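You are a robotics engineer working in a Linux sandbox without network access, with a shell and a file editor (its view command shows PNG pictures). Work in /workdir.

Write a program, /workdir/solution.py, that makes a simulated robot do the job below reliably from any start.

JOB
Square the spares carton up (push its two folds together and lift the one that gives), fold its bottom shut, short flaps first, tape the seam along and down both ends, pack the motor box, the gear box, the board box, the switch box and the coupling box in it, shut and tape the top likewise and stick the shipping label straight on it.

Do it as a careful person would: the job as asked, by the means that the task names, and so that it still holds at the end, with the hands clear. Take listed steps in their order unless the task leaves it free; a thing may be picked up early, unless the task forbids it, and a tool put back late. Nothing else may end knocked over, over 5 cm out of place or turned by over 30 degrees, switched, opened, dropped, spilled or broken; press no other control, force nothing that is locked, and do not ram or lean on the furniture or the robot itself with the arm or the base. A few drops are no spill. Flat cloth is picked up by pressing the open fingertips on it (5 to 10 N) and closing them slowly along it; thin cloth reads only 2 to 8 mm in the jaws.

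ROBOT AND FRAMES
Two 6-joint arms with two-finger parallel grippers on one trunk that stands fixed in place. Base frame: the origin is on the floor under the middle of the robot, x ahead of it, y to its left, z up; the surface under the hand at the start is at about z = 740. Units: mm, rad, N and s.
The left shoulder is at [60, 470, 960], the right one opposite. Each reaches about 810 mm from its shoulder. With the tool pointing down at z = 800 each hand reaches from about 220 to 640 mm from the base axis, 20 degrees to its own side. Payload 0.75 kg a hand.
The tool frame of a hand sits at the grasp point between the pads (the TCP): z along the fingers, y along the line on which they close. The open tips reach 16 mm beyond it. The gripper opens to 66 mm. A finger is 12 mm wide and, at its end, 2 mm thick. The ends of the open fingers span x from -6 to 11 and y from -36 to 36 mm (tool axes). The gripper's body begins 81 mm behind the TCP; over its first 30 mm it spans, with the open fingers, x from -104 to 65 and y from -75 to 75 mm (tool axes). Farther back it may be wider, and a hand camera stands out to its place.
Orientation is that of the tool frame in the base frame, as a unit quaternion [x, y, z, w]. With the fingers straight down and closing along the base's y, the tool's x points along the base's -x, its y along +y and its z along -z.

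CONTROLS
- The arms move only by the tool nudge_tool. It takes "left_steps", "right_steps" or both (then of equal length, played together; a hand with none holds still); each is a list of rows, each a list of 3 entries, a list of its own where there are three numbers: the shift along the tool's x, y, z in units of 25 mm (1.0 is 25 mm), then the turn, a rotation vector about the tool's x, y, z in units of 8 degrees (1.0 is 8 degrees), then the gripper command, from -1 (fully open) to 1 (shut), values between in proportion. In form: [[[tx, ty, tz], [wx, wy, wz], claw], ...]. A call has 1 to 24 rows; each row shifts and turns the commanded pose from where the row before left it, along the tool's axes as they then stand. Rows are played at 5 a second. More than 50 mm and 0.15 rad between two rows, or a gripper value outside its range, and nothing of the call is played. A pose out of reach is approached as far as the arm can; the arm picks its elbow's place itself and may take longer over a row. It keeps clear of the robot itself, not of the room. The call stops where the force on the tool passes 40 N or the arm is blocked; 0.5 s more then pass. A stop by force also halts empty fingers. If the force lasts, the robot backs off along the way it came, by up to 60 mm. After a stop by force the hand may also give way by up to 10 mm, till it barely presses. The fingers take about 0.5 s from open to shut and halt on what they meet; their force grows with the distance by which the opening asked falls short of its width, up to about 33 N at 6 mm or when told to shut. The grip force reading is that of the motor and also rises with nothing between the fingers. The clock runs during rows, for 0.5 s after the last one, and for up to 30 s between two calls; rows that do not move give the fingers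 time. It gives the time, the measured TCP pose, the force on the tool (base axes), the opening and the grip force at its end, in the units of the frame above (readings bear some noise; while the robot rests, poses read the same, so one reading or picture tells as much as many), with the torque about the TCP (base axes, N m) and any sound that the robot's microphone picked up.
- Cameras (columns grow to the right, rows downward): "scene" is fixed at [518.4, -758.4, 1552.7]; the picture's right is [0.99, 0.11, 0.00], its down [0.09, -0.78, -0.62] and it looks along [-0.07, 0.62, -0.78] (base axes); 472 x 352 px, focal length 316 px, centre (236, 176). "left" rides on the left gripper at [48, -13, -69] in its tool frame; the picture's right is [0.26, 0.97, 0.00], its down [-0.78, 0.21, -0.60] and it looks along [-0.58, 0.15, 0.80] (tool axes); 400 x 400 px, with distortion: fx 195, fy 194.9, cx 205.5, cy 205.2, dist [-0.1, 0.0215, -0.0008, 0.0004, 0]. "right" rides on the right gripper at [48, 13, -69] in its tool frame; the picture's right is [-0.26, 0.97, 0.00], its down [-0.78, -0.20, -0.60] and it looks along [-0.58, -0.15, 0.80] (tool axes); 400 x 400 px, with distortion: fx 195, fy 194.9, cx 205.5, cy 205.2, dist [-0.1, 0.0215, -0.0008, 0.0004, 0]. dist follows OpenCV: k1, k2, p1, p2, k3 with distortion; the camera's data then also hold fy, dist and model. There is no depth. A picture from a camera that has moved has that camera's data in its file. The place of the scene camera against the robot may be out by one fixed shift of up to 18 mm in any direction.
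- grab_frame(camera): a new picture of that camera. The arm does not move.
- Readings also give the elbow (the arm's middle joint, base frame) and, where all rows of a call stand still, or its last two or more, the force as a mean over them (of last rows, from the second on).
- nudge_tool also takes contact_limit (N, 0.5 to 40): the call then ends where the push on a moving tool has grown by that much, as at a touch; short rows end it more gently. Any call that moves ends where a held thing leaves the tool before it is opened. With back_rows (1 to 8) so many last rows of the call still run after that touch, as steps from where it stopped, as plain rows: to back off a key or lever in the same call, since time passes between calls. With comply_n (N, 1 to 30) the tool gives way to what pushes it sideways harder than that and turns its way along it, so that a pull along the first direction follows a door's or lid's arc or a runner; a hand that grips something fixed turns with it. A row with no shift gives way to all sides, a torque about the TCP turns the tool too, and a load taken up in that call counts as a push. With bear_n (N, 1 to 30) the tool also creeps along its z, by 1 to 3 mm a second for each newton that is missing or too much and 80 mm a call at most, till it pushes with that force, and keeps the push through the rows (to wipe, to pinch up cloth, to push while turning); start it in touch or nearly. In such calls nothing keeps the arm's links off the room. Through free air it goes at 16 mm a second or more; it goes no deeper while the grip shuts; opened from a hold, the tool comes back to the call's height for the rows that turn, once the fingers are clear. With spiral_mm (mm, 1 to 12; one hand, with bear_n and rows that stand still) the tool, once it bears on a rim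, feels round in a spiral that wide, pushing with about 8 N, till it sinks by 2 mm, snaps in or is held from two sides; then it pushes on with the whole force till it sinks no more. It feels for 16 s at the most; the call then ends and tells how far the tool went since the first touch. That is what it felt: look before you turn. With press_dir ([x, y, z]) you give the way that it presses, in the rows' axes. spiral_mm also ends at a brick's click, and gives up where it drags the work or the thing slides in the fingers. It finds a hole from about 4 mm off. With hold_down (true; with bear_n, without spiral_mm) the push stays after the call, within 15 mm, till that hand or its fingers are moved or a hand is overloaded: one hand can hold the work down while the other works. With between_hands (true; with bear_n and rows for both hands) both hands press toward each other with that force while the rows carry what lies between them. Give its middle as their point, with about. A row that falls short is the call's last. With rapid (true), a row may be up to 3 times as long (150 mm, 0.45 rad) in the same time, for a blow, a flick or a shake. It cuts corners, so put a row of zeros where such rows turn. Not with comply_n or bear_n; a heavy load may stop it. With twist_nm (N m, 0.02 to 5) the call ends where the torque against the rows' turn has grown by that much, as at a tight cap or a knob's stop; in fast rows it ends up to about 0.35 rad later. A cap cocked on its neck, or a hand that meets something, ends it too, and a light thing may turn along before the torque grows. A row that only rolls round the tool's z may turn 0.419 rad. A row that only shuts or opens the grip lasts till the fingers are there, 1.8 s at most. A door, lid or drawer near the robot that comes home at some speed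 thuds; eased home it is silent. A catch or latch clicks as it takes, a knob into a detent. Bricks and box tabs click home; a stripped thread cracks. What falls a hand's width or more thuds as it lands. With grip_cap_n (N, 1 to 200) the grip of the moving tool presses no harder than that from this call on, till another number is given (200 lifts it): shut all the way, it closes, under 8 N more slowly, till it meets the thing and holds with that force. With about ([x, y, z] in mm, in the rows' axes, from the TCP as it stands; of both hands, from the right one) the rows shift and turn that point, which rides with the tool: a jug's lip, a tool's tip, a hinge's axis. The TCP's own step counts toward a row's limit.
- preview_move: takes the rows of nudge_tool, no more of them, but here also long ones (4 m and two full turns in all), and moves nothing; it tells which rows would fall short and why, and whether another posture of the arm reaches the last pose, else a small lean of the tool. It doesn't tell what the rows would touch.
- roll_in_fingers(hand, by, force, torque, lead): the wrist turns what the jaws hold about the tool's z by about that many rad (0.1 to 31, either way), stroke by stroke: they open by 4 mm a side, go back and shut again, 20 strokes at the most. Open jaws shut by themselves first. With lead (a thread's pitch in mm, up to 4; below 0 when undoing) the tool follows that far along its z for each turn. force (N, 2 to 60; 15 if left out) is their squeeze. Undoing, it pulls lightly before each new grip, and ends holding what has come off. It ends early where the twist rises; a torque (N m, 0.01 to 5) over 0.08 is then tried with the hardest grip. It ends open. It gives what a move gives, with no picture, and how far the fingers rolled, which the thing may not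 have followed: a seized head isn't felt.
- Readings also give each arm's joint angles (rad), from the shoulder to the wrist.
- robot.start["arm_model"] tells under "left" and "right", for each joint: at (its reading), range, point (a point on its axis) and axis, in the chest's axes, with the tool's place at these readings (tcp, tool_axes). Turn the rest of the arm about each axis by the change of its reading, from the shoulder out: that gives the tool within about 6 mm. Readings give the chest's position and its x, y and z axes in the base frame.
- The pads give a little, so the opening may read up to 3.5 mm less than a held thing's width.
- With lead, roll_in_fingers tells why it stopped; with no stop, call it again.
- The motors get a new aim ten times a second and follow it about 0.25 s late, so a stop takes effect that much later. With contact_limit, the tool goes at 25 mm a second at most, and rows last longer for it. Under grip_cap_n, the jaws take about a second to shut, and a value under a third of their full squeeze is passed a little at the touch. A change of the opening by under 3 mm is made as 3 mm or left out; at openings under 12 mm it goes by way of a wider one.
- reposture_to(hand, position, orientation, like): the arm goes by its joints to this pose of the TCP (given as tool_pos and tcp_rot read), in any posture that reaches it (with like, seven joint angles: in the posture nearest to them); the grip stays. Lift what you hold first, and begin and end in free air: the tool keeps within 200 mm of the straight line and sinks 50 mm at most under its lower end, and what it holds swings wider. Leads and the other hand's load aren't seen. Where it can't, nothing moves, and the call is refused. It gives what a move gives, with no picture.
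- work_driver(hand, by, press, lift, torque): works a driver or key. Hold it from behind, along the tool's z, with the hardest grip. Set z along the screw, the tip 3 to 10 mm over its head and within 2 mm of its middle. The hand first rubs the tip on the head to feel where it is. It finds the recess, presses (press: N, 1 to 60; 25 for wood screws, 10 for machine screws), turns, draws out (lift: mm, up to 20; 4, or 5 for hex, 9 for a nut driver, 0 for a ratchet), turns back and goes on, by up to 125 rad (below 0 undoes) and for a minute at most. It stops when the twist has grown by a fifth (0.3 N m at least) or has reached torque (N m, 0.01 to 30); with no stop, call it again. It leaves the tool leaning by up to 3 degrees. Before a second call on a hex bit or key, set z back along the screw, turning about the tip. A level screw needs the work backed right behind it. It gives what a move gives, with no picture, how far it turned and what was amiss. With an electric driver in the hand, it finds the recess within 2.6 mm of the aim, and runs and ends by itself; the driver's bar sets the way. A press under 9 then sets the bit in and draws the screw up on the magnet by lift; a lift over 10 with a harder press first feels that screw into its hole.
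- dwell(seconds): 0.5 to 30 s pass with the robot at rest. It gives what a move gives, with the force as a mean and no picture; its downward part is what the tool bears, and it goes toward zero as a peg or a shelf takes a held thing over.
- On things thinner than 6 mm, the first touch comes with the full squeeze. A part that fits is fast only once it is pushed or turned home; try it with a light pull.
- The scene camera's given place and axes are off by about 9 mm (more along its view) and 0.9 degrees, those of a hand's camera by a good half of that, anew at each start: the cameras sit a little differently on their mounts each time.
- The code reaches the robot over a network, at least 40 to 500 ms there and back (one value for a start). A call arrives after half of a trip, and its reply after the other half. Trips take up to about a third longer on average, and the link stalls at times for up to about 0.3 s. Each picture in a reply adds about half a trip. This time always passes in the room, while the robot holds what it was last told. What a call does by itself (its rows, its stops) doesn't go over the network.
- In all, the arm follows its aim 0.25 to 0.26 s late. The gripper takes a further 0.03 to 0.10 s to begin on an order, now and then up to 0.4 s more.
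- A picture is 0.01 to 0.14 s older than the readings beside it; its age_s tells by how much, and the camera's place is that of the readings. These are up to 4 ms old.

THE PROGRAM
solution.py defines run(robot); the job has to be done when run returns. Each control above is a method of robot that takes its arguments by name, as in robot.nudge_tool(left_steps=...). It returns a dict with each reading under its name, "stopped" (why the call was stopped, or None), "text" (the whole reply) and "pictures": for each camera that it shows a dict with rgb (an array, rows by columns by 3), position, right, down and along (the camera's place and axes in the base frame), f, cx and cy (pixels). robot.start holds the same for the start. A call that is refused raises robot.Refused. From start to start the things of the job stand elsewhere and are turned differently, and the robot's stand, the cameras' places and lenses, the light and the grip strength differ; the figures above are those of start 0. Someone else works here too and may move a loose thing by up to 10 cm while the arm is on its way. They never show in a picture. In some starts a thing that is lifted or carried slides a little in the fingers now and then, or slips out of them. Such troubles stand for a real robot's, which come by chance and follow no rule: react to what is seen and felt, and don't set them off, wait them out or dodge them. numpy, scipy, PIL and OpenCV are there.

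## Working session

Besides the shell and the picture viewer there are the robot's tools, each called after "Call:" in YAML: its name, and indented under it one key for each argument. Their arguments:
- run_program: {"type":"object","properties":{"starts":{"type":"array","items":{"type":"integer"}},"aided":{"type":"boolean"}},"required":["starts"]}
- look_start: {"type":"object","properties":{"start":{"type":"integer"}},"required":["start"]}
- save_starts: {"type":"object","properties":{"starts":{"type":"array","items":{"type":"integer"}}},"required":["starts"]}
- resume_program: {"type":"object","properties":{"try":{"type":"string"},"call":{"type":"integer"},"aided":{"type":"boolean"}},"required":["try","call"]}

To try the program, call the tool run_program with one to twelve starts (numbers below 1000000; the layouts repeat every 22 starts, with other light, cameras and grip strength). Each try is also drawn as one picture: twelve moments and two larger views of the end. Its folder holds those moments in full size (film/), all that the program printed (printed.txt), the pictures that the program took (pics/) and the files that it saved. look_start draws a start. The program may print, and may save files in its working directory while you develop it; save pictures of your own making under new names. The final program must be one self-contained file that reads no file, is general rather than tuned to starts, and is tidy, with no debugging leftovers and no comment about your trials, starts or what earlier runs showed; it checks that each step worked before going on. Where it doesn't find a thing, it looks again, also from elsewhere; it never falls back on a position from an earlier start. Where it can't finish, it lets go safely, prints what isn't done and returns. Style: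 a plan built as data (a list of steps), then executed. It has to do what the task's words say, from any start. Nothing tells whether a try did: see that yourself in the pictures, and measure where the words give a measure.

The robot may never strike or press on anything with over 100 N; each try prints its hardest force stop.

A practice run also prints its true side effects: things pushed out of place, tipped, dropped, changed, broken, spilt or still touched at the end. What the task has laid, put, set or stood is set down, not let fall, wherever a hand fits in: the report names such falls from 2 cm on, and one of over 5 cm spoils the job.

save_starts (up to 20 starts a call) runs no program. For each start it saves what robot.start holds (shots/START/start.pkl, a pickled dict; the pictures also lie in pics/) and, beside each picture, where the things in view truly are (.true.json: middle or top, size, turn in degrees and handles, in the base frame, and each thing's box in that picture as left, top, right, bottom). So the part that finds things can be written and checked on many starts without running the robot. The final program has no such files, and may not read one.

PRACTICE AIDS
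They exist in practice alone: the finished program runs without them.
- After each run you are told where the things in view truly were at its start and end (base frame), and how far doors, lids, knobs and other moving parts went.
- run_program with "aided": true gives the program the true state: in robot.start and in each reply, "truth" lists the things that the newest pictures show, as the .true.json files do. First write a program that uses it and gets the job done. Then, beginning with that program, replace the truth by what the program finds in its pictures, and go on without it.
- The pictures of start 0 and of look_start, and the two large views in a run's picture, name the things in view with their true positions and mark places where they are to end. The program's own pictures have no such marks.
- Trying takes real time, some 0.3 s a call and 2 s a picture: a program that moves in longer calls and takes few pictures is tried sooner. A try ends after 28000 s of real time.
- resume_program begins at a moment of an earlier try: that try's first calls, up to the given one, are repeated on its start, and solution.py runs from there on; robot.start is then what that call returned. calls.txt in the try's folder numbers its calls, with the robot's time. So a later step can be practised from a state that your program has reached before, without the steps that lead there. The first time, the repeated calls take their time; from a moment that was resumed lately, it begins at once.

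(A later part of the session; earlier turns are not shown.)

View /workdir/v/a.png

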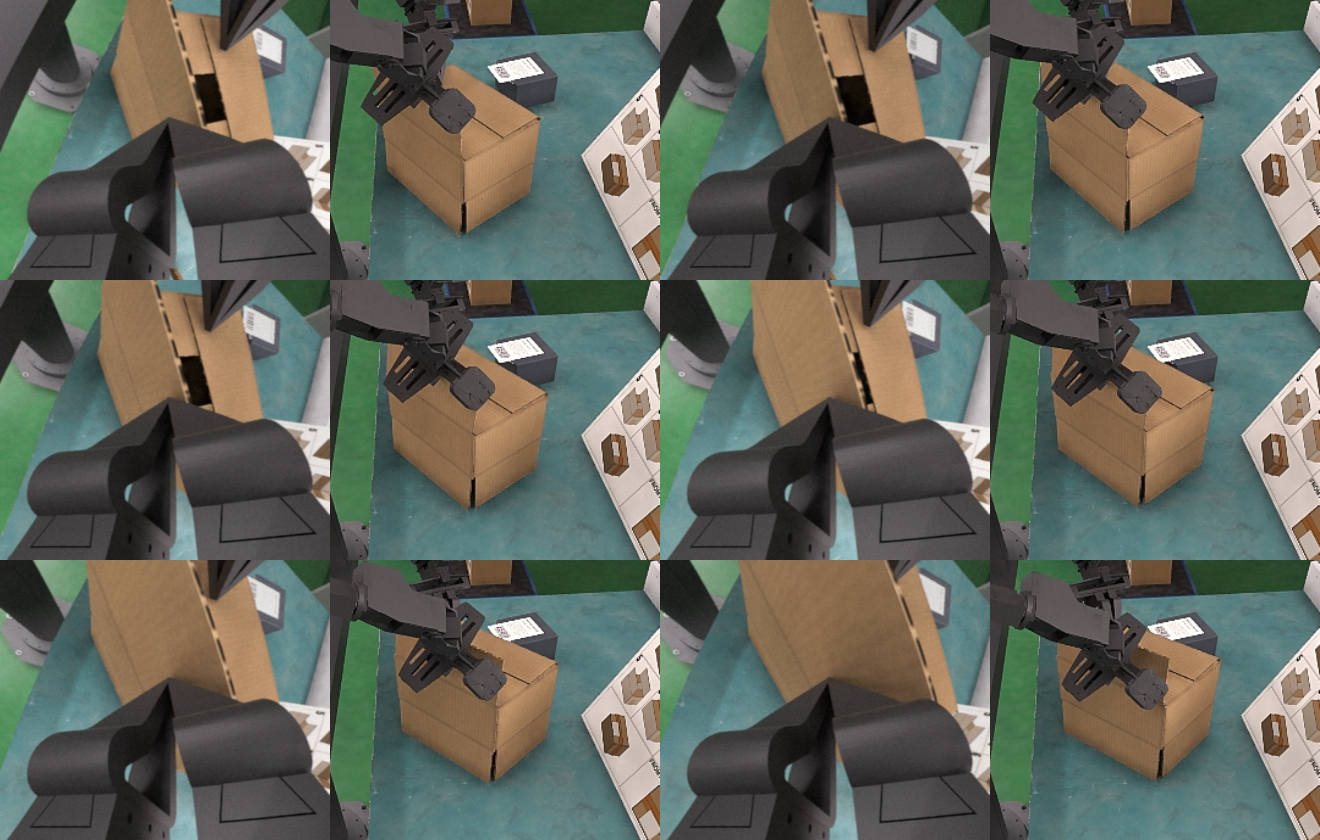

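```bash
cd /workdir; wc -l src/*.py; cat src/k_closing.py
```

```text
   302 src/a_geometry.py
   155 src/b_things.py
   236 src/c_vision.py
   133 src/d_calibration.py
   158 src/e_survey.py
   285 src/f_arms.py
   125 src/g_bench.py
    91 src/h_prepare.py
   285 src/i_boxes.py
   231 src/j_erect.py
   236 src/k_closing.py
   261 src/l_taping.py
    62 src/m_flip.py
    49 src/n_packing.py
   167 src/o_label.py
    62 src/y_site.py
    74 src/z_plan.py
  2912 total


# -------------------------------------------------- steps: folding the flaps

FLARE = -8.0


def see_standing(bench, free_hands=HANDS, doubt=(8, 8, 4), views=()):
    """Find the standing carton anew; gives by how much it is off where it was thought to be."""
    before = bench.carton
    skews = not before.shut_below and max(before.upper[2:]) <= 0
    bench.see_carton(lambda v: replace(before, centre=vec(*v[:2], before.centre[2]),
                                       axes=yawed(v[2]), opening=v[3] if skews else 90.0),
                     (*before.centre[:2], before.yaw, before.opening), (*doubt, 12 if skews else 0.1),
                     free_hands, views)
    return np.abs(corners(bench.carton.blocks()) - corners(before.blocks())).max()


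def flared(carton, angle=FLARE):
    return carton.folded(front=angle, back=angle)


def front_flap_grip(carton, gap=SHUT):
    return carton.pinch('front', carton.upper[2], -30, -20, gap)


def flaring_ways(carton, site):
    """Each hand's waypoints to pinch a long flap, lift the carton onto the site and bend the flap."""
    placed = Carton.standing(*site, shut_below=carton.shut_below).opened(carton.opening)
    stages = [replace(tube, centre=tube.centre + UP * 9) for tube in (carton, placed)]
    stages += [flared(placed, angle) for angle in (0, -13, -26, FLARE)]
    return {hand: [drawn_back(grip(carton), 70, OPEN), grip(carton, OPEN)] + list(map(grip, stages))
            for hand, grip in zip(HANDS, (back_flap_grip, front_flap_grip))}


def right_flap_way(carton):
    """The right hand pinches its short flap, squares the tube by it and folds the flap half way.

    An open tube is worked well past square first, so that its creases give and it stays square.
    """
    def grip(opening, angle=0, gap=SHUT):
        return carton.opened(opening).pinch('right', angle, -50, 35, gap, 80)

    square = 90 if carton.shut_below else 91
    openings = [] if carton.shut_below else [*np.linspace(carton.opening, 132, 7)[1:], 118, 104, square]
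    first = grip(carton.opening, 0, OPEN)
    return ([drawn_back(first, 60, OPEN), first] + [grip(opening) for opening in openings]
            + [pushing(grip(square, angle), -UP * force)
               for angle, force in ((0, 7), (10, 9), (24, 9), (39, 9), (54, 7))])


def right_stroke_way(carton):
    """The outer fingertip strokes the flap down.

    In the open tube it creases the flap so far that it stays down, and comes out again.
    Over the contents it goes on to hold the flap.
    """
    stations = [(58, -61, 35, 53, 12, 69), (70, -62, 35, 46, 22, 70), (84, -60, 35, 34, 32, 68)]
    if carton.shut_below:
        stations += [(94, -48, 30, 14, 34, 66), (96, -25, 20, -12, 28, 62), (95, -5, 12, -35, 12, 50)]
    else:
        stations += [(angle, -58, 36, tilt, 34, radius) for angle, tilt, radius in (
            (100, 20, 64), (120, 12, 56), (138, 11, 50), (110, 11, 52), (80, 11, 58))]
    return [carton.stroke('right', *station) for station in stations]


def right_flap_hold(carton):
    """The right hand's waypoints to keep its flap down from outside, clear of the back flap."""
    point = carton.stroke('right', 95, 36, 0, -46, SHUT, 34)
    return [shifted(point[:3], UP * 45), point, pushing(point, -UP * 7)]


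def bracing_way(carton):
    """The right hand astride the front flap's end, one fingertip on its flap, one on the wall."""
    axes = carton.pinch('front', -20, 0, -57)[1]
    inner = -np.sign(axes[:, 1] @ carton.axes[:, 1])
    wide, narrow = (carton.press('right', 98, 51, 32, axes, gap, inner * gap / 2) for gap in (60, 37))
    return [shifted(wide[:3], carton.axes @ vec(-40, 10, 75)), shifted(wide[:3], UP * 25),
            pushing(wide, -UP * 6), pushing(narrow, -UP * 6)]


def straddle(carton, short, roll=0.0, gap=OPEN):
    """The left hand astride the back flap's end, its inner fingertip on the left flap."""
    axes = carton.pinch('back', roll, 0, 50 - roll / 10)[1]
    inner = np.sign(axes[:, 1] @ carton.axes[:, 1])
    radius = np.interp(short, (15, 75, 104), (73, 55, 36))
    along = np.interp(short, (12, 36, 90), (-48, -31, -33))
    return carton.press('left', short, along, radius, axes, gap, inner * gap / 2)


def left_flap_way(carton):
    way = [straddle(carton, short) for short in (-18, 0, 12, 24, 36, 50, 64)]
    return [shifted(way[0], carton.axes @ vec(15, 0, 60))] + way


def back_flap_way(carton):
    """The outer finger folds the back flap, while the inner one keeps the left flap under it.

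    At the end it slides to and fro along the flap, so that friction cannot keep it off its place.
    """
    def harder(point, forward, down):
        return pushing(point, point[3] + carton.axes @ vec(0, forward, -down))

    way = [straddle(carton, 76), straddle(carton, 88)]
    way += [harder(straddle(carton, 100, roll, gap), forward, down)
            for roll, gap, forward, down in ((0, 66, 1, 2), (25, 62, 3, 3), (45, 52, 6, 5),
                                             (49, 39, 8, 6), (49, 29, 8, 5))]
    return way + [harder(carton.stroke('back', angle, along, 45, tilt, gap, radius), forward, down)
                  for angle, along, tilt, gap, radius, forward, down in (
                      (69, 86, 36, 30, 42, 6, 3), (71, 86, 20, 50, 42, 5, 2),
                      (80, 84, 4, 62, 44, 3.5, 1.5), (90, 80, -6, 54, 48, 2.5, 1),
                      (90, 52, -10, 12, 56, 0.5, 1), (90, 88, -10, 12, 56, 0, 1),
                      (90, 66, -10, 12, 56, 0, 1))]


def back_flap_hold(carton):
    return pushing(carton.stroke('back', 90, 70, 45, -12, SHUT, 56), -UP * 13)


def front_flap_way(carton):
    """The right hand's fingertip folds the front flap."""
    axes = carton.pinch('front', -30, 0, -25)[1]
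    way = [carton.press('front', angle, -20, np.interp(angle, (15, 90), (74, 62)), axes)
           for angle in (-30, -12, 0, 15, 30, 45, 60, 75, 90)]
    return [shifted(way[0], UP * 70)] + way


def seam_hold(carton):
    """The left hand's waypoints from holding the back flap to holding both across the seam."""
    def astride(tilt, force):
        return pushing(carton.stroke('back', 90, 70, 50, tilt, 60, 56), -UP * force)
    return [astride(-12, 10), astride(0, 15)]


def left_closing_way(carton):
    """All that the left hand does, without leaving the carton, till the seam is taped."""
    hold, square = back_flap_grip(carton, OPEN), carton.opened(90)
    return ([drawn_back(hold, 70, OPEN), hold] + left_flap_way(square) + back_flap_way(square)
            + seam_hold(square) + edge_hold(square))


def right_closing_way(carton):
    square = carton.opened(90)
    return right_flap_way(carton) + right_stroke_way(square) + right_flap_hold(square)


def flare_long_flaps(bench):
    """Bend the long flaps outward, so that the short ones pass freely between them."""
    see_standing(bench)
    ways = flaring_ways(bench.carton, bench.site)
    bench.make_way('left', ways['left'])
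    for hand, way in ways.items():
        bench.enter(hand, way)
    if see_standing(bench, ()) > 20:
        raise Failed('the carton has been moved')
    ways = flaring_ways(bench.carton, bench.site)
    for hand, way in ways.items():
        pinch_flap(bench, hand, way[1])
    bench.together({hand: way[2:] for hand, way in ways.items()}, 7, 0.06)
    bench.put_carton(flared(Carton.standing(*bench.site, shut_below=bench.carton.shut_below))
                     .opened(bench.carton.opening))
    for hand in HANDS[::-1]:
        let_go(bench, hand, OPEN, 80)
    see_standing(bench)
    square = bench.carton.opened(90)
    if norm((vec(*square.centre[:2], square.yaw) - bench.site) * (1, 1, 3)) > 26:
        raise Failed('the carton does not stand on its site')


def fold_right_flap(bench):
    """The left hand holds the carton by its back flap while the right one folds the right flap."""
    see_standing(bench)
    bench.make_way('left', left_closing_way(bench.carton))
    bench.enter('left', left_closing_way(bench.carton))
    bench.enter('right', right_closing_way(bench.carton))
    if see_standing(bench, ()) > 20:
        raise Failed('the carton has been moved')
    hold, way = back_flap_grip(bench.carton, OPEN), right_flap_way(bench.carton)
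    pinch_flap(bench, 'left', hold)
    bench.move('left', [pushing(back_flap_grip(bench.carton), -UP * 6)], 8)
    pinch_flap(bench, 'right', way[1])
    bench.move('right', way[2:-4], 12, 0.07)
    bench.move('right', way[-4:], 7, 0.07)
    bench.put_carton(bench.carton.opened(90).folded(right=90))
    bench.move('right', right_stroke_way(bench.carton), 7, 0.07)
    if bench.carton.shut_below:
        bench.move('right', right_flap_hold(bench.carton)[1:], 10)
    else:
        bench.shift('right', UP * 90, 20)
        grip = front_flap_grip(bench.carton, OPEN)
        bench.enter('right', [drawn_back(grip, 60, OPEN), grip])
        pinch_flap(bench, 'right', grip)
        bench.move('right', [pushing(front_flap_grip(bench.carton), -UP * 8)], 8)


def let_go(bench, hand, gap, distance):
    here = bench.arms[hand].pose
    bench.move(hand, [drawn_back(here, 0, gap)] * 2 + [drawn_back(here, distance, gap)], 20)


def fold_left_flap(bench):
    let_go(bench, 'left', 44, 75)
    see_standing(bench, ())
    way = left_flap_way(bench.carton)
    bench.move('left', way[:2], 25)
    bench.move('left', way[2:], 7)
    bench.put_carton(bench.carton.opened(90).folded(left=90))


def fold_back_flap(bench):
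    carton = bench.carton
    if not carton.shut_below:
        let_go(bench, 'right', OPEN, 60)
        way = bracing_way(carton)
        bench.enter('right', way)
        bench.move('right', way[1:], 12)
    bench.move('left', back_flap_way(carton) + [back_flap_hold(carton)], 7, 0.06)
    bench.put_carton(carton.folded(back=90))
    if carton.shut_below:
        bench.shift('right', carton.axes @ vec(-25, 0, 30), 10)
        bench.shift('right', carton.axes @ vec(-15, 0, 80), 25)
    else:
        bench.move('right', bracing_way(carton)[-2::-1], 15)
    see_standing(bench, ())


def fold_front_flap(bench):
    way = front_flap_way(bench.carton)
    bench.enter('right', way)
    bench.move('right', way[1:2], 20)
    bench.move('right', way[2:], 8)
    bench.put_carton(bench.carton.folded(front=90))
    bench.move('left', seam_hold(bench.carton), 7, 0.06)
    bench.shift('right', UP * 20, 8)
    bench.shift('right', UP * 70)
    see_standing(bench, ())
```

```bash
cd /workdir; cat src/f_arms.py
```

```text
# ------------------------------------------------------------------ motion

ROWS, ROW_SHIFT, ROW_TURN = 24, 49.5, 0.149
STIFFNESS = vec(76, 160, 220, 45, 42, 12)
GRAVITY = vec(0, 0, -9.81)
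STRAIGHT_WRIST = 0.25
TRAVEL_ROOM = 22.0
TABLE_TOP = block(vec(700, -200, TABLE - 50), np.eye(3), (1000, 2200, 100))
NOTHING = np.zeros((0, 4))
UPRIGHT, EITHER_WRIST = (False,), (False, True)


def joint_path(hand, route):
    """Postures along a route of postures, at most one row apart."""
    path = [route[0]]
    for a, b in zip(route, route[1:]):
        position, axes = forward(hand, np.linspace(a, b, 13))
        shift = np.linalg.norm(np.diff(position, axis=0), axis=1).max()
        twist = np.linalg.norm(np.diff(axes, axis=0), axis=(1, 2)).max() / np.sqrt(2)
        count = int(np.ceil(max(12 * shift / 46, 12 * twist / 0.14, np.abs(b - a).max() / 0.2)))
        path += list(np.linspace(a, b, count + 1)[1:])


class Arm:
    """One arm's aim, what it holds, and the commands that get it there despite sag and friction."""

    def __init__(self, hand, aim):
        self.hand, self.aim, self.gap = hand, aim, OPEN
        self.sense, self.bias, self.friction = np.zeros((3, 6))
        self.command, self.command_known = forward(hand, aim), False
        self.force = np.zeros(3)
        self.hold(NOTHING)

    def hold(self, balls, mass=0.0, middle=np.zeros(3), contact=vec(0, 0, TIP)):
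        """Say what the hand holds, and with which point it pushes; all in the tool frame."""
        self.held, self.mass, self.middle, self.contact = balls, mass, middle, contact

    @property
    def pose(self):
        return forward(self.hand, self.aim)

    @property
    def waypoint(self):
        return self.pose + (self.gap, self.force)

    @property
    def flipped(self):
        return self.aim[4] < 0

    def balls(self, postures, gap):
        return arm_balls(self.hand, postures, np.vstack([self.held, hand_balls(self.hand, gap)]))

    def order(self, q, offset):
        """Take q as the aim; gives the joint angles to command for it."""
        self.sense = np.clip(self.sense + (q - self.aim) / 0.004, -1, 1)
        self.aim = q
        position, axes, elbow, wrist, _ = links(self.hand, q)
        own = joint_torques(self.hand, q, [
            (0.3 * SHOULDER[self.hand] + 0.7 * elbow, 0.8 * GRAVITY, 2),
            ((elbow + wrist) / 2, 0.75 * GRAVITY, 3), (wrist + axes[:, 2] * 75, 0.85 * GRAVITY, 6)])
        load = joint_torques(self.hand, q, [(position + axes @ self.middle, self.mass * GRAVITY, 6),
                                            (position + axes @ self.contact, -self.force, 6)])
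        sag = own * vec(0, 0.0028, 0.0027, 0.017, 0.004, 0) + load / STIFFNESS
        self.friction = vec(0.0047, 0.0032 + 0.0012 * abs(own[1]), 0.008, 0.002, 0.0016, 0.005)
        command = q - offset - sag - self.bias + self.friction * self.sense
        command[2] = max(command[2], CRANK + 0.2)
        return command

    def row(self, q, gap, force, offset):
        """The row of nudge_tool that leads toward a posture, an opening and a push."""
        self.force = force
        shift, axes = compose(invert(self.command), forward(self.hand, self.order(q, offset)))
        shift, twist = (np.round(step * limit / max(limit, norm(step)), 6)
                        for step, limit in ((shift, ROW_SHIFT), (spin_of(axes), ROW_TURN)))
        self.command, self.gap = compose(self.command, (shift, spin(twist))), gap
        return [(shift / 25).tolist(), (twist / np.radians(8)).tolist(), float(1 - 2 * gap / OPEN)]


class Rig:
    """The robot in true coordinates.

    A waypoint is (position, axes, opening of the fingers), and may have a force to push with.
    """

    def __init__(self, robot):
        self.robot, self.reading = robot, robot.start
        self.calibration = Calibration(robot.start)
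        self.arms = {hand: Arm(hand, joints(robot.start, hand)) for hand in HANDS}
        self.things = {'table': [TABLE_TOP], 'platform': [PLATFORM]}
        self.random = np.random.default_rng(1)
        self.heard = ''

    def posture(self, hand):
        return joints(self.reading, hand) + self.calibration.offset[hand]

    def pose(self, hand):
        return forward(hand, self.posture(hand))

    def gap(self, hand):
        return self.reading[f'{hand}_finger_gap']

    def lag(self, hand):
        """How far the point with which the tool pushes is from where it should be."""
        arm, (position, axes) = self.arms[hand], self.pose(hand)
        return position - arm.pose[0] + (axes - arm.pose[1]) @ arm.contact

    def look(self, camera, shrink=1):
        self.reading = {**self.reading, **self.robot.grab_frame(camera=camera)}
        view = self.calibration.place(View(self.reading, camera, shrink))
        for hand, arm in self.arms.items():
            view.hide_balls(arm.balls(self.posture(hand), SHUT)[:len(arm.held)], 8)
        return view

    def call(self, control, hands, **arguments):
        """Use a control that moves; after a stop, the arms carry on from where they are."""
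        try:
            self.reading = getattr(self.robot, control)(**arguments)
            self.heard += self.reading.get('heard') or ''
            trouble = self.reading['stopped']
            if not trouble and 'out of reach' in self.reading['text']:
                trouble = 'a pose was out of reach'
        except self.robot.Refused as refusal:
            trouble = f'refused: {refusal}'
        if trouble:
            for hand in hands:
                arm = self.arms[hand]
                arm.aim, arm.force = self.posture(hand), np.zeros(3)
                arm.sense, arm.bias = np.zeros(6), np.zeros(6)
                arm.command, arm.command_known = forward(hand, joints(self.reading, hand)), False
            raise (Slipped if 'left the tool' in trouble else Failed)(trouble)

    def play(self, stages, **options):
        """Run each hand through its list of (posture, opening, force), one row for each.

        Card that leaves open fingers stops a call like a lost load; such a call is carried on.
        """
        first = 0
        while first < min(map(len, stages.values())):
            rows = {f'{hand}_steps': [self.arms[hand].row(*state, self.calibration.offset[hand])
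                                      for state in stage[first:first + ROWS]]
                    for hand, stage in stages.items()}
            try:
                self.call('nudge_tool', stages, **rows, **options)
                first += ROWS
            except Slipped as stop:
                row = re.search(r'row (\d+)', str(stop))
                first += int(row[1]) - 1 if row else 0
                if any(len(self.arms[hand].held) or stage[first][1] == SHUT
                       for hand, stage in stages.items()):
                    raise

    def reposture(self, hand, q):
        arm = self.arms[hand]
        command = arm.order(q, self.calibration.offset[hand])
        arm.command, arm.command_known = forward(hand, command), True
        self.call('reposture_to', [hand], hand=hand, position=arm.command[0].tolist(),
                  orientation=Rotation.from_matrix(arm.command[1]).as_quat().tolist(),
                  like=np.insert(command * MIRROR[hand], 2, 0).tolist())

    def together(self, paths, stride=36.0, swing=0.12, **options):
        """Straight moves through each hand's waypoints, at most stride mm and swing rad a row."""
        if not all(map(len, paths.values())):
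            return
        paths = {hand: [self.arms[hand].waypoint] + list(points) for hand, points in paths.items()}
        counts = np.max([[max(step_count(a, b, stride, swing),
                              int(2.4 * norm(force_of(b) - force_of(a)) / stride))
                          for a, b in zip(points, points[1:])] for points in paths.values()], axis=0)
        stages = {hand: [] for hand in paths}
        for hand, points in paths.items():
            flipped = self.arms[hand].flipped
            if follow(hand, points, flipped, self.calibration.offset[hand])[1] < -6:
                raise Failed(f'the {hand} arm cannot follow its way')
            for a, b, count in zip(points, points[1:], counts):
                gaps = np.linspace(a[2] if min(a[2], b[2]) >= 12 else b[2], b[2], count + 1)
                forces = np.linspace(force_of(a), force_of(b), count + 1)
                postures = [inverse(hand, pose, flipped)[0] for pose in blend(a, b, count)]
                stages[hand] += zip(postures, gaps[1:], forces[1:])
        self.play(stages, **options)

    def move(self, hand, points, stride=36.0, swing=0.12, **options):
        self.together({hand: points}, stride, swing, **options)

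    def shift(self, hand, shift, stride=36.0):
        self.move(hand, [shifted(self.arms[hand].waypoint[:3], shift)], stride)

    def grip(self, hand, gap, **options):
        arm = self.arms[hand]
        self.play({hand: [(arm.aim, gap, arm.force)] * 2}, **options)

    def settle(self, hand):
        """In free air, take out the arm's error; what friction cannot account for is its bias."""
        arm = self.arms[hand]
        for _ in range(3):
            if norm(self.lag(hand)) < 1.5:
                return
            error = self.posture(hand) - arm.aim
            strain = error - arm.friction * arm.sense
            arm.bias = arm.bias + strain - np.clip(strain, -arm.friction, arm.friction)
            arm.sense = -np.sign(error)
            self.play({hand: [(arm.aim, arm.gap, arm.force)] * 2})

    def room(self, hand, postures, gap, touched=(), without=()):
        """The arm's clearance in each posture; fingers and load may be touching some things."""
        arm, other = self.arms[hand], self.arms[OTHER[hand]]
        balls = arm.balls(postures, gap)
        room = np.full(balls.shape[:-1], 200.0)
        if 'arm' not in without:
            room = room_to_balls(balls, other.balls(other.aim, other.gap))
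        tool = np.s_[..., :-len(FOREARM_BALLS) - len(UPPER_ARM_BALLS)]
        room[tool] = np.minimum(room, room_to_balls(balls, np.array([[*SHOULDER[hand], 110]])))[tool]
        for first, names in ((0, set(self.things) - set(touched)),
                             (len(arm.held) + FINGER_BALLS, set(self.things) & set(touched))):
            blocks = [part for name in names - set(without) for part in self.things[name]]
            if blocks:
                room[..., first:] = np.minimum(room[..., first:],
                                               room_to_blocks(balls[..., first:, :], blocks))
        return room.min(-1)

    def path_through(self, hand, points, flips):
        """Postures through the waypoints with the handier of the wrist's two ways, and the slack."""
        aim, offset = self.arms[hand].aim, self.calibration.offset[hand]
        return max((follow(hand, points, flipped, offset) for flipped in flips),
                   key=lambda way: min(way[1], 20) - np.abs(way[0][0] - aim).sum() / 2)

    def ease(self, hand, points, touched=(), without=('arm',), flips=EITHER_WRIST):
        """The margin, in mm, by which an arm can follow waypoints clear of everything."""
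        path, slack = self.path_through(hand, points, flips)
        if slack < 0:
            return slack
        gap = max(point[2] for point in points)
        return min(slack, self.room(hand, path, gap, touched, without).min())

    def route(self, hand, goal, gap):
        """Postures of a free way: the straight one, ever higher ones, then ones that swerve."""
        ends = np.array([self.arms[hand].aim, goal])
        room_at_ends = self.room(hand, ends, gap)
        lift, inset = vec(0, -1, 0, 0, 0, 0), vec(1, 1, 3, 1, 1, 1) / 10
        lifts = sorted(itertools.product((0, 0.12, 0.25, 0.45), repeat=2), key=sum)
        least, best_vias, best_path = np.inf, None, None
        for attempt in range(400):
            if attempt < len(lifts):
                vias = np.linspace(*(ends + np.outer(lifts[attempt], lift)), 3)
            else:
                swerve = self.random.normal(size=(3, 6)) * vec(3, 2, 3, 5, 4, 5) * [[1], [3], [1]]
                vias = np.clip(best_vias + swerve * self.random.uniform(0.05, 0.5) / 10,
                               LOWEST + inset, HIGHEST - inset)
            path = joint_path(hand, [ends[0], *vias, goal])
            away = np.abs(path[:, None] - ends).max(2)
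            need = np.minimum(TRAVEL_ROOM, (room_at_ends - 2 + 40 * away).min(1))
            lack = (need - self.room(hand, path, gap)).max() + 100 * (path < LOWEST).any()
            if lack <= 0:
                return path
            if lack + len(path) / 10 < least:
                least, best_vias, best_path = lack + len(path) / 10, vias, path
        if least - len(best_path) / 10 > TRAVEL_ROOM / 2:
            raise Failed(f'no free way for the {hand} arm')
        return best_path

    def travel(self, hand, goal, gap):
        """Go to a posture by a free way; rows cannot straighten the wrist, so repostures do that."""
        arm = self.arms[hand]
        path, stage = self.route(hand, goal, gap), []
        arm.bias, arm.force = np.zeros(6), np.zeros(3)
        if not arm.command_known:
            self.reposture(hand, arm.aim)
        bent = np.abs(path[:, 4]) > STRAIGHT_WRIST
        bent[[0, -1]] = True
        for i in np.flatnonzero(bent)[1:]:
            if bent[i - 1] and path[i - 1, 4] * path[i, 4] > 0:
                stage.append((path[i], gap, arm.force))
            else:
                self.play({hand: stage})
                self.reposture(hand, path[i])
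                stage = []
        self.play({hand: stage + [(goal, gap, arm.force)]})

    def enter(self, hand, points, flips=EITHER_WRIST):
        """Go to the first of the waypoints, in a posture from which the others can be followed."""
        path, slack = self.path_through(hand, points, flips)
        if slack < -5:
            raise Failed(f'out of the {hand} arm\'s reach')
        self.travel(hand, path[0], points[0][2])
```

```bash
cd /workdir; cat src/b_things.py src/g_bench.py; cat dev/x16.py; cat dev/x13.py
```

```text
# ------------------------------------------------------------------ things

BOXES = {'motor box': ('blue', (92, 48, 46)), 'gear box': ('yellow', (62, 50, 32)),
         'board box': ('green', (75, 50, 22)), 'switch box': ('red', (56, 40, 26)),
         'coupling box': ('white', (56, 38, 30))}
LENGTH, WIDTH, BOARD, FLAP = 240.0, 170.0, 4.0, 86.0
LONG_CREASE, SHORT_CREASE = 50.5, 46.5
SIDES = ('left', 'right', 'front', 'back')
FEEDER_SIZE, LABEL_SIZE, LABEL_AHEAD = (118, 120, 75), (114, 76), 25.0


@dataclass
class Carton:
    """The carton as a tube with a flap at either end of each wall.

    Its axes run toward the left (short) wall, toward the front (long) wall and along the tube,
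    toward the upper flaps. The flaps' angles are in the order of SIDES; 90 is shut.
    """
    centre: np.ndarray
    axes: np.ndarray
    opening: float = 90.0
    upper: tuple = (0, 0, 0, 0)
    lower: tuple = (0, 0, 0, 0)

    @classmethod
    def lying(cls, x, y, yaw, opening):
        """Lying on the long wall whose middle is at (x, y); yaw points to its left."""
        left = heading(yaw)
        rise = UP * sin(opening) - left * cos(opening)
        centre = vec(x, y, TABLE + BOARD) + rise * WIDTH / 2
        return cls(centre, np.column_stack([left, -UP, cross(UP, left)]), opening)

    @classmethod
    def standing(cls, x, y, yaw, opening=90.0, upper=(0, 0, 0, 0), shut_below=False):
        height = LONG_CREASE + (1 if shut_below else FLAP + 1)
        return cls(vec(x, y, TABLE + height), yawed(yaw), opening, tuple(upper),
                   (90 * shut_below,) * 4)

    @property
    def yaw(self):
        return bearing(self.axes[:, 0])

    @property
    def shut_below(self):
        return any(self.lower)

    def wall(self, side):
        """Middle of a wall's inner face, its outward normal, direction, length and half height."""
        left, front, _ = self.axes.T
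        across = front * sin(self.opening) + left * cos(self.opening)
        if side in ('left', 'right'):
            sign = 1 if side == 'left' else -1
            outward = sign * (left * sin(self.opening) - front * cos(self.opening))
            return self.centre + sign * left * LENGTH / 2, outward, across, WIDTH, SHORT_CREASE
        sign = 1 if side == 'front' else -1
        return self.centre + sign * across * WIDTH / 2, sign * front, left, LENGTH, LONG_CREASE

    def blocks(self):
        """The four walls, then the upper and the lower flaps."""
        walls, flaps, axis = [], {1: [], -1: []}, self.axes[:, 2]
        for side, upper, lower in zip(SIDES, self.upper, self.lower):
            middle, outward, along, length, half = self.wall(side)
            walls.append([middle + outward * BOARD / 2, along * length / 2, axis * half,
                          outward * BOARD / 2])
            for end, angle in ((1, upper), (-1, lower)):
                radial = end * axis * cos(angle) - outward * sin(angle)
                face = outward * cos(angle) + end * axis * sin(angle)
                crease = middle + outward * BOARD / 2 + end * axis * (half - sin(angle))
                flaps[end].append([crease + radial * FLAP / 2, along * (length / 2 - 3),
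                                   radial * FLAP / 2, face * BOARD / 2])
        return np.array(walls + flaps[1] + flaps[-1])

    def opened(self, opening):
        """The same tube with another opening and its back wall where it is."""
        other = replace(self, opening=opening)
        return replace(other, centre=self.centre + self.wall('back')[0] - other.wall('back')[0])

    def folded(self, **angles):
        return replace(self, upper=tuple(angles.get(s, a) for s, a in zip(SIDES, self.upper)))

    def at(self, left, front, above):
        """A point given along the carton's axes, from the middle of its shut upper face."""
        return self.centre + self.axes @ vec(left, front, above + LONG_CREASE + 1)

    def flap(self, side, angle, along, radius):
        """A point inside an upper flap, with the flap's radial, normal and crease directions."""
        middle, outward, crease, _, half = self.wall(side)
        axis = self.axes[:, 2]
        radial = axis * cos(angle) - outward * sin(angle)
        point = middle + outward * BOARD / 2 + axis * half + crease * along + radial * radius
        return point, radial, outward * cos(angle) + axis * sin(angle), crease

    def pinch(self, side, angle, along, lean, gap=SHUT, radius=70):
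        """Waypoint that holds a flap by its faces; the hand leans along the crease."""
        point, radial, _, crease = self.flap(side, angle, along, radius)
        return point, axes_zx(-radial * cos(lean) - crease * sin(lean), crease), gap

    def press(self, side, angle, along, radius, axes, gap=SHUT, across=0.0):
        """Waypoint with a fingertip that holds a flap at a fold angle against its spring."""
        point, radial, normal, _ = self.flap(side, angle, along, radius)
        spring = self.wall(side)[3] * (0.65 + 0.006 * angle) / radius * (angle >= 0)
        return pushing(touching(point + normal * BOARD / 2, normal, axes, gap, across),
                       -spring * (normal + 0.4 * cos(angle) * radial))

    def stroke(self, side, angle, along, lean, tilt, gap, radius=56, finger=1):
        """Waypoint with the hand as in a pinch at angle tilt and one fingertip on the flap.

        finger is 1 for the one that such a pinch has outside the flap, -1 for the other.
        """
        axes = self.pinch(side, tilt, along, lean)[1]
        outer = np.sign(axes[:, 1] @ self.flap(side, tilt, along, radius)[2])
        return self.press(side, angle, along, radius, axes, gap, finger * outer * gap / 2)


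def box_block(size, x, y, yaw, floor=TABLE):
    return block(vec(x, y, floor + size[2] / 2), yawed(yaw), size)


def label_block(x, y, yaw):
    """The label on its feeder; yaw points from the free end to the feeder's back."""
    return box_block(LABEL_SIZE + (0.4,), x, y, yaw, TABLE + FEEDER_SIZE[2])


def feeder_block(x, y, yaw):
    return box_block(FEEDER_SIZE, *(vec(x, y, 0) + heading(yaw) * LABEL_AHEAD)[:2], yaw)


# The tape gun's frame: x from the handle to the roller, z along the roll's axle.
GUN_HEIGHT = 29.0
ROLL, ROLLER = vec(38, 7.5, 0), vec(141.5, -50.5, 0)
HANDLE = block(vec(-89, -17, 0), np.eye(3), (128, 22, 32))
ROUNDED_HANDLE = np.array([HANDLE[0] + vec(64, 4 + 7 * cos(a), 9 + 7 * sin(a)) * signs
                           for a in (0, 45, 90) for signs in itertools.product((-1, 1), repeat=3)])
HUB = np.array([ROLL + heading(a) * 37 + UP * 26 for a in range(0, 360, 15)])
GUN_BALLS = np.array(
    [(*ROLLER[:2], z, 12) for z in (-14, 0, 14)]
    + [(*(ROLL + heading(a) * 40)[:2], z, 15) for a in range(0, 360, 30) for z in (-12, 12)]
    + [(x, -17, 0, 16) for x in np.linspace(-140, -30, 7)]
    + [(x, y, z, 10) for x, y in ((128, -22), (110, -35), (110, -10)) for z in (-18, 18)], float)


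def gun_lying(x, y, yaw):
    return vec(x, y, TABLE + GUN_HEIGHT), yawed(yaw)


def gun_red_parts(pose):
    return [pose[0] + part @ pose[1].T for part in (ROUNDED_HANDLE, HUB)]


def gun_blocks(pose):
    parts = (HANDLE, block(ROLL, np.eye(3), (110, 110, 58)),
             block(vec(122, -32, 0), np.eye(3), (64, 62, 58)))
    return [np.vstack([pose[0] + pose[1] @ part[0], part[1:] @ pose[1].T]) for part in parts]


# --------------------------------------------------------------- the bench

UNSEEN = [block(vec(600, -200, TABLE + 40), np.eye(3), (800, 2200, 80)),
          block(vec(880, -400, TABLE + 140), np.eye(3), (400, 900, 280))]


def looking(hand, eye, target, roll=0.0):
    """Waypoint with the hand's camera at eye and the target seen clear of the fingers."""
    axes = axes_zx(target - eye, SHOULDER[hand] - eye - UP * 300) @ turn(2, roll)
    axes = axes @ turn(1, 0.44) @ turn(0, -CAMERA[hand][1] / 83)
    return eye - axes @ CAMERA[hand], axes, OPEN


def shade(balls, eye, points):
    """The share of the points that the balls hide from an eye."""
    rays, offsets = points - eye, balls[:, :3] - eye
    along = offsets @ (rays / np.linalg.norm(rays, axis=1, keepdims=True)).T
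    return ((offsets ** 2).sum(1)[:, None] - along ** 2 < (balls[:, 3:] + 12) ** 2).any(0).mean()


def nearer_hand(point):
    return min(HANDS, key=lambda hand: norm(point[:2] - SHOULDER[hand][:2]))


class Bench(Rig):
    """The robot together with what it has seen of the things on the table."""

    def __init__(self, robot):
        super().__init__(robot)
        self.things['unseen'] = UNSEEN
        self.carton = self.gun = self.gun_home = self.gun_grip = self.label = self.site = None
        self.depth = self.clear = None
        self.stacks, self.gun_aside, self.gauges = [0.0, 0.0], 0.0, vec(22, 18, 26)

    def put_carton(self, carton):
        self.carton, self.things['carton'] = carton, list(carton.blocks())

    def put_gun(self, place):
        self.gun, self.things['gun'] = place, gun_blocks(gun_lying(*place))

    def put_label(self, place):
        self.label, self.things['feeder'] = place, [feeder_block(*place), label_block(*place)]

    def loose(self, without=()):
        """The blocks of what stands on the table."""
        return [part for name, blocks in self.things.items() for part in blocks
                if name not in ('table', 'platform', 'unseen', *without)]

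    def ground(self):
        """The names of what is so flat that fingertips may come down on it."""
        return ['table', 'carton'] if self.carton.opening < 9 else ['table']

    def rest(self, hand):
        """Move an arm aside, to where it hides little of the carton from the scene camera."""
        arm, side = self.arms[hand], np.sign(SHOULDER[hand][1])
        points = (corners(self.things['carton']).reshape(-1, 3) if self.carton
                  else np.insert(GRID[30:90:10, 120:240:10].reshape(-1, 2), 2, TABLE, axis=1))
        postures = [vec(side * waist, -0.45, 1.9, 0, 1.2, 0) for waist in (-0.1, 0.25, 0.6, 0.95)]
        eye = self.calibration.scene[0]
        goal = min(postures, key=lambda q: shade(arm.balls(q, OPEN), eye, points) + side * q[0] / 30)
        if np.abs(goal - arm.aim).max() > 0.15:
            self.travel(hand, goal, OPEN)

    def make_way(self, hand, points):
        """Send the other arm aside if it is near where this one is to go."""
        path = self.path_through(hand, points, EITHER_WRIST)[0]
        if self.room(hand, path, OPEN, without=self.things).min() < 70:
            self.rest(OTHER[hand])

    def peek(self, target, height=300.0, hand=None, toward=None, least_back=80):
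        """A hand camera's view of a point from above."""
        hand = hand or nearer_hand(target)
        toward = unit((SHOULDER[hand] - target) * (1, 1, 0)) if toward is None else toward
        for back, higher in itertools.product(range(least_back, 600, 60), (0, 60)):
            point = looking(hand, target + UP * (height + higher) + toward * back, target)
            if self.ease(hand, [point], flips=UPRIGHT) > 15:
                self.make_way(hand, [point])
                self.enter(hand, [point], UPRIGHT)
                return self.look(hand)
        raise Failed('no place to look from')

    def sight_of(self, view, name, colour):
        """The evidence for a thing in a view, with all other known things hidden."""
        others = self.loose([name])
        if others:
            view.hide_pieces(list(corners(others)), 2)
        return Sight.of(view, colour)

    def see_carton(self, make, guess, spread, free_hands=HANDS, views=()):
        """Find the carton as make(values); where the view is poor, look again and from elsewhere."""
        guess, spread = vec(*guess), vec(*spread)
        centre, views = make(guess).centre, list(views)
        for attempt, widening in enumerate((1, 2, 3, 6)):
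            if attempt == 1:
                for hand in free_hands:
                    self.rest(hand)
                views += [self.look(hand, 2) for hand in HANDS if hand not in free_hands
                          and not len(self.arms[hand].held)
                          and norm(self.pose(hand)[0] - centre) < 330]
            if attempt == 2:
                views += [self.peek(centre, 260, hand) for hand in free_hands[-1:]]
            sights = [self.sight_of(view, 'carton', 'brown')
                      for view in views + [self.look('scene')]]
            wider = spread * np.where(np.arange(len(spread)) < 3, widening, 1)
            match = locate(lambda v: corners(make(v).blocks()), guess, wider, sights)
            doubt = np.diag(np.linalg.inv(match.information + np.diag(wider ** -2))) ** 0.5
            last_word = attempt >= 1 + bool(free_hands)
            if match.good(0.7 - 0.05 * min(attempt, 2), 45) and doubt[:3].max() < 1.2 + 3 * last_word:
                self.put_carton(make(match.values))
                return match.values
        raise Failed('the carton does not show where or as it should be')

    def see_box(self, name, views, reach, sizes):
        """Look for a box in the views, within reach of where it was; True if it is found."""
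        allowed = (self.depth > 0) & ~cells_near(self.loose([name]), 3)
        if self.gun is not None:
            allowed &= ~cells_near(gun_blocks(gun_lying(*self.gun)), 30)
        if name in self.things:
            allowed &= cells_near(self.things[name], reach)
        found = find_box(name, views, allowed, sizes)
        if found is not None:
            self.things[name] = [found]
        return found is not None
SPLIT['fold_front_flap']=1
def back_off(b): pass
PLAN[:]=[Step('front',fold_front_flap,tries=1)]
_snap0=snap
def snap(s,what='spares',camera='scene'):
    _snap0(s);log('      L',(s.pose('left')[0]-s.carton.at(0,0,0))@s.carton.axes,'R',(s.pose('right')[0]-s.carton.at(0,0,0))@s.carton.axes,vec(*s.reading['right_contact_force'])@s.carton.axes)
CAM['right']='right'
_perform1=perform
def perform(bench,step):
    n=bench.heard.count('rip');ok=_perform1(bench,step)
    if step.action.__name__.startswith('tape'): log('   RIPS',bench.heard.count('rip')-n,'aside',bench.gun_aside,'grip',bench.gun_grip)
    if not ok or step.action.__name__ not in('park_boxes','choose_site','pack_box'): snap(bench)
    if step.action.__name__ in('pack_box','park_boxes'): log('   boxes',_truth(bench.robot.last,' box'))
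    return ok
_sl=see_laid_label
def see_laid_label(b):
    g=b.label;_sl(b);t=_TRUTH.get('shipping label');t and log(f'  #{_N[0]} label',g,'->',b.label,'truth',t['centre'],t['yaw']+90,t['foot_top_z'])
_lay=plan_label
def plan_label(b,P,m):
    p=_lay(b,P,m)
    if b is _B[0]: log('   plan_label',m,p and p[:2])
    return p
_ts=tape_shown;_VOTES=[]
def tape_shown(*a):
    v=_ts(*a);_VOTES.append(''.join('.+-'[int(x)] for x in v));return v
_bs=bare_stretches
def bare_stretches(b):
    _VOTES.clear();r=_bs(b);log(f'   TAPEPIC {_N[0]}',*[' '.join(_VOTES[i:i+6])+' |' for i in (0,6,12)]);return r
SNAP|={'fold_back_flap','drag_box'}
_pd=plan_drag
def plan_drag(b,n,h):
    r=_pd(b,n,h);log('   DRAG',n,r[0],b.things[n][0][0],r[2],r[3]);return r
```

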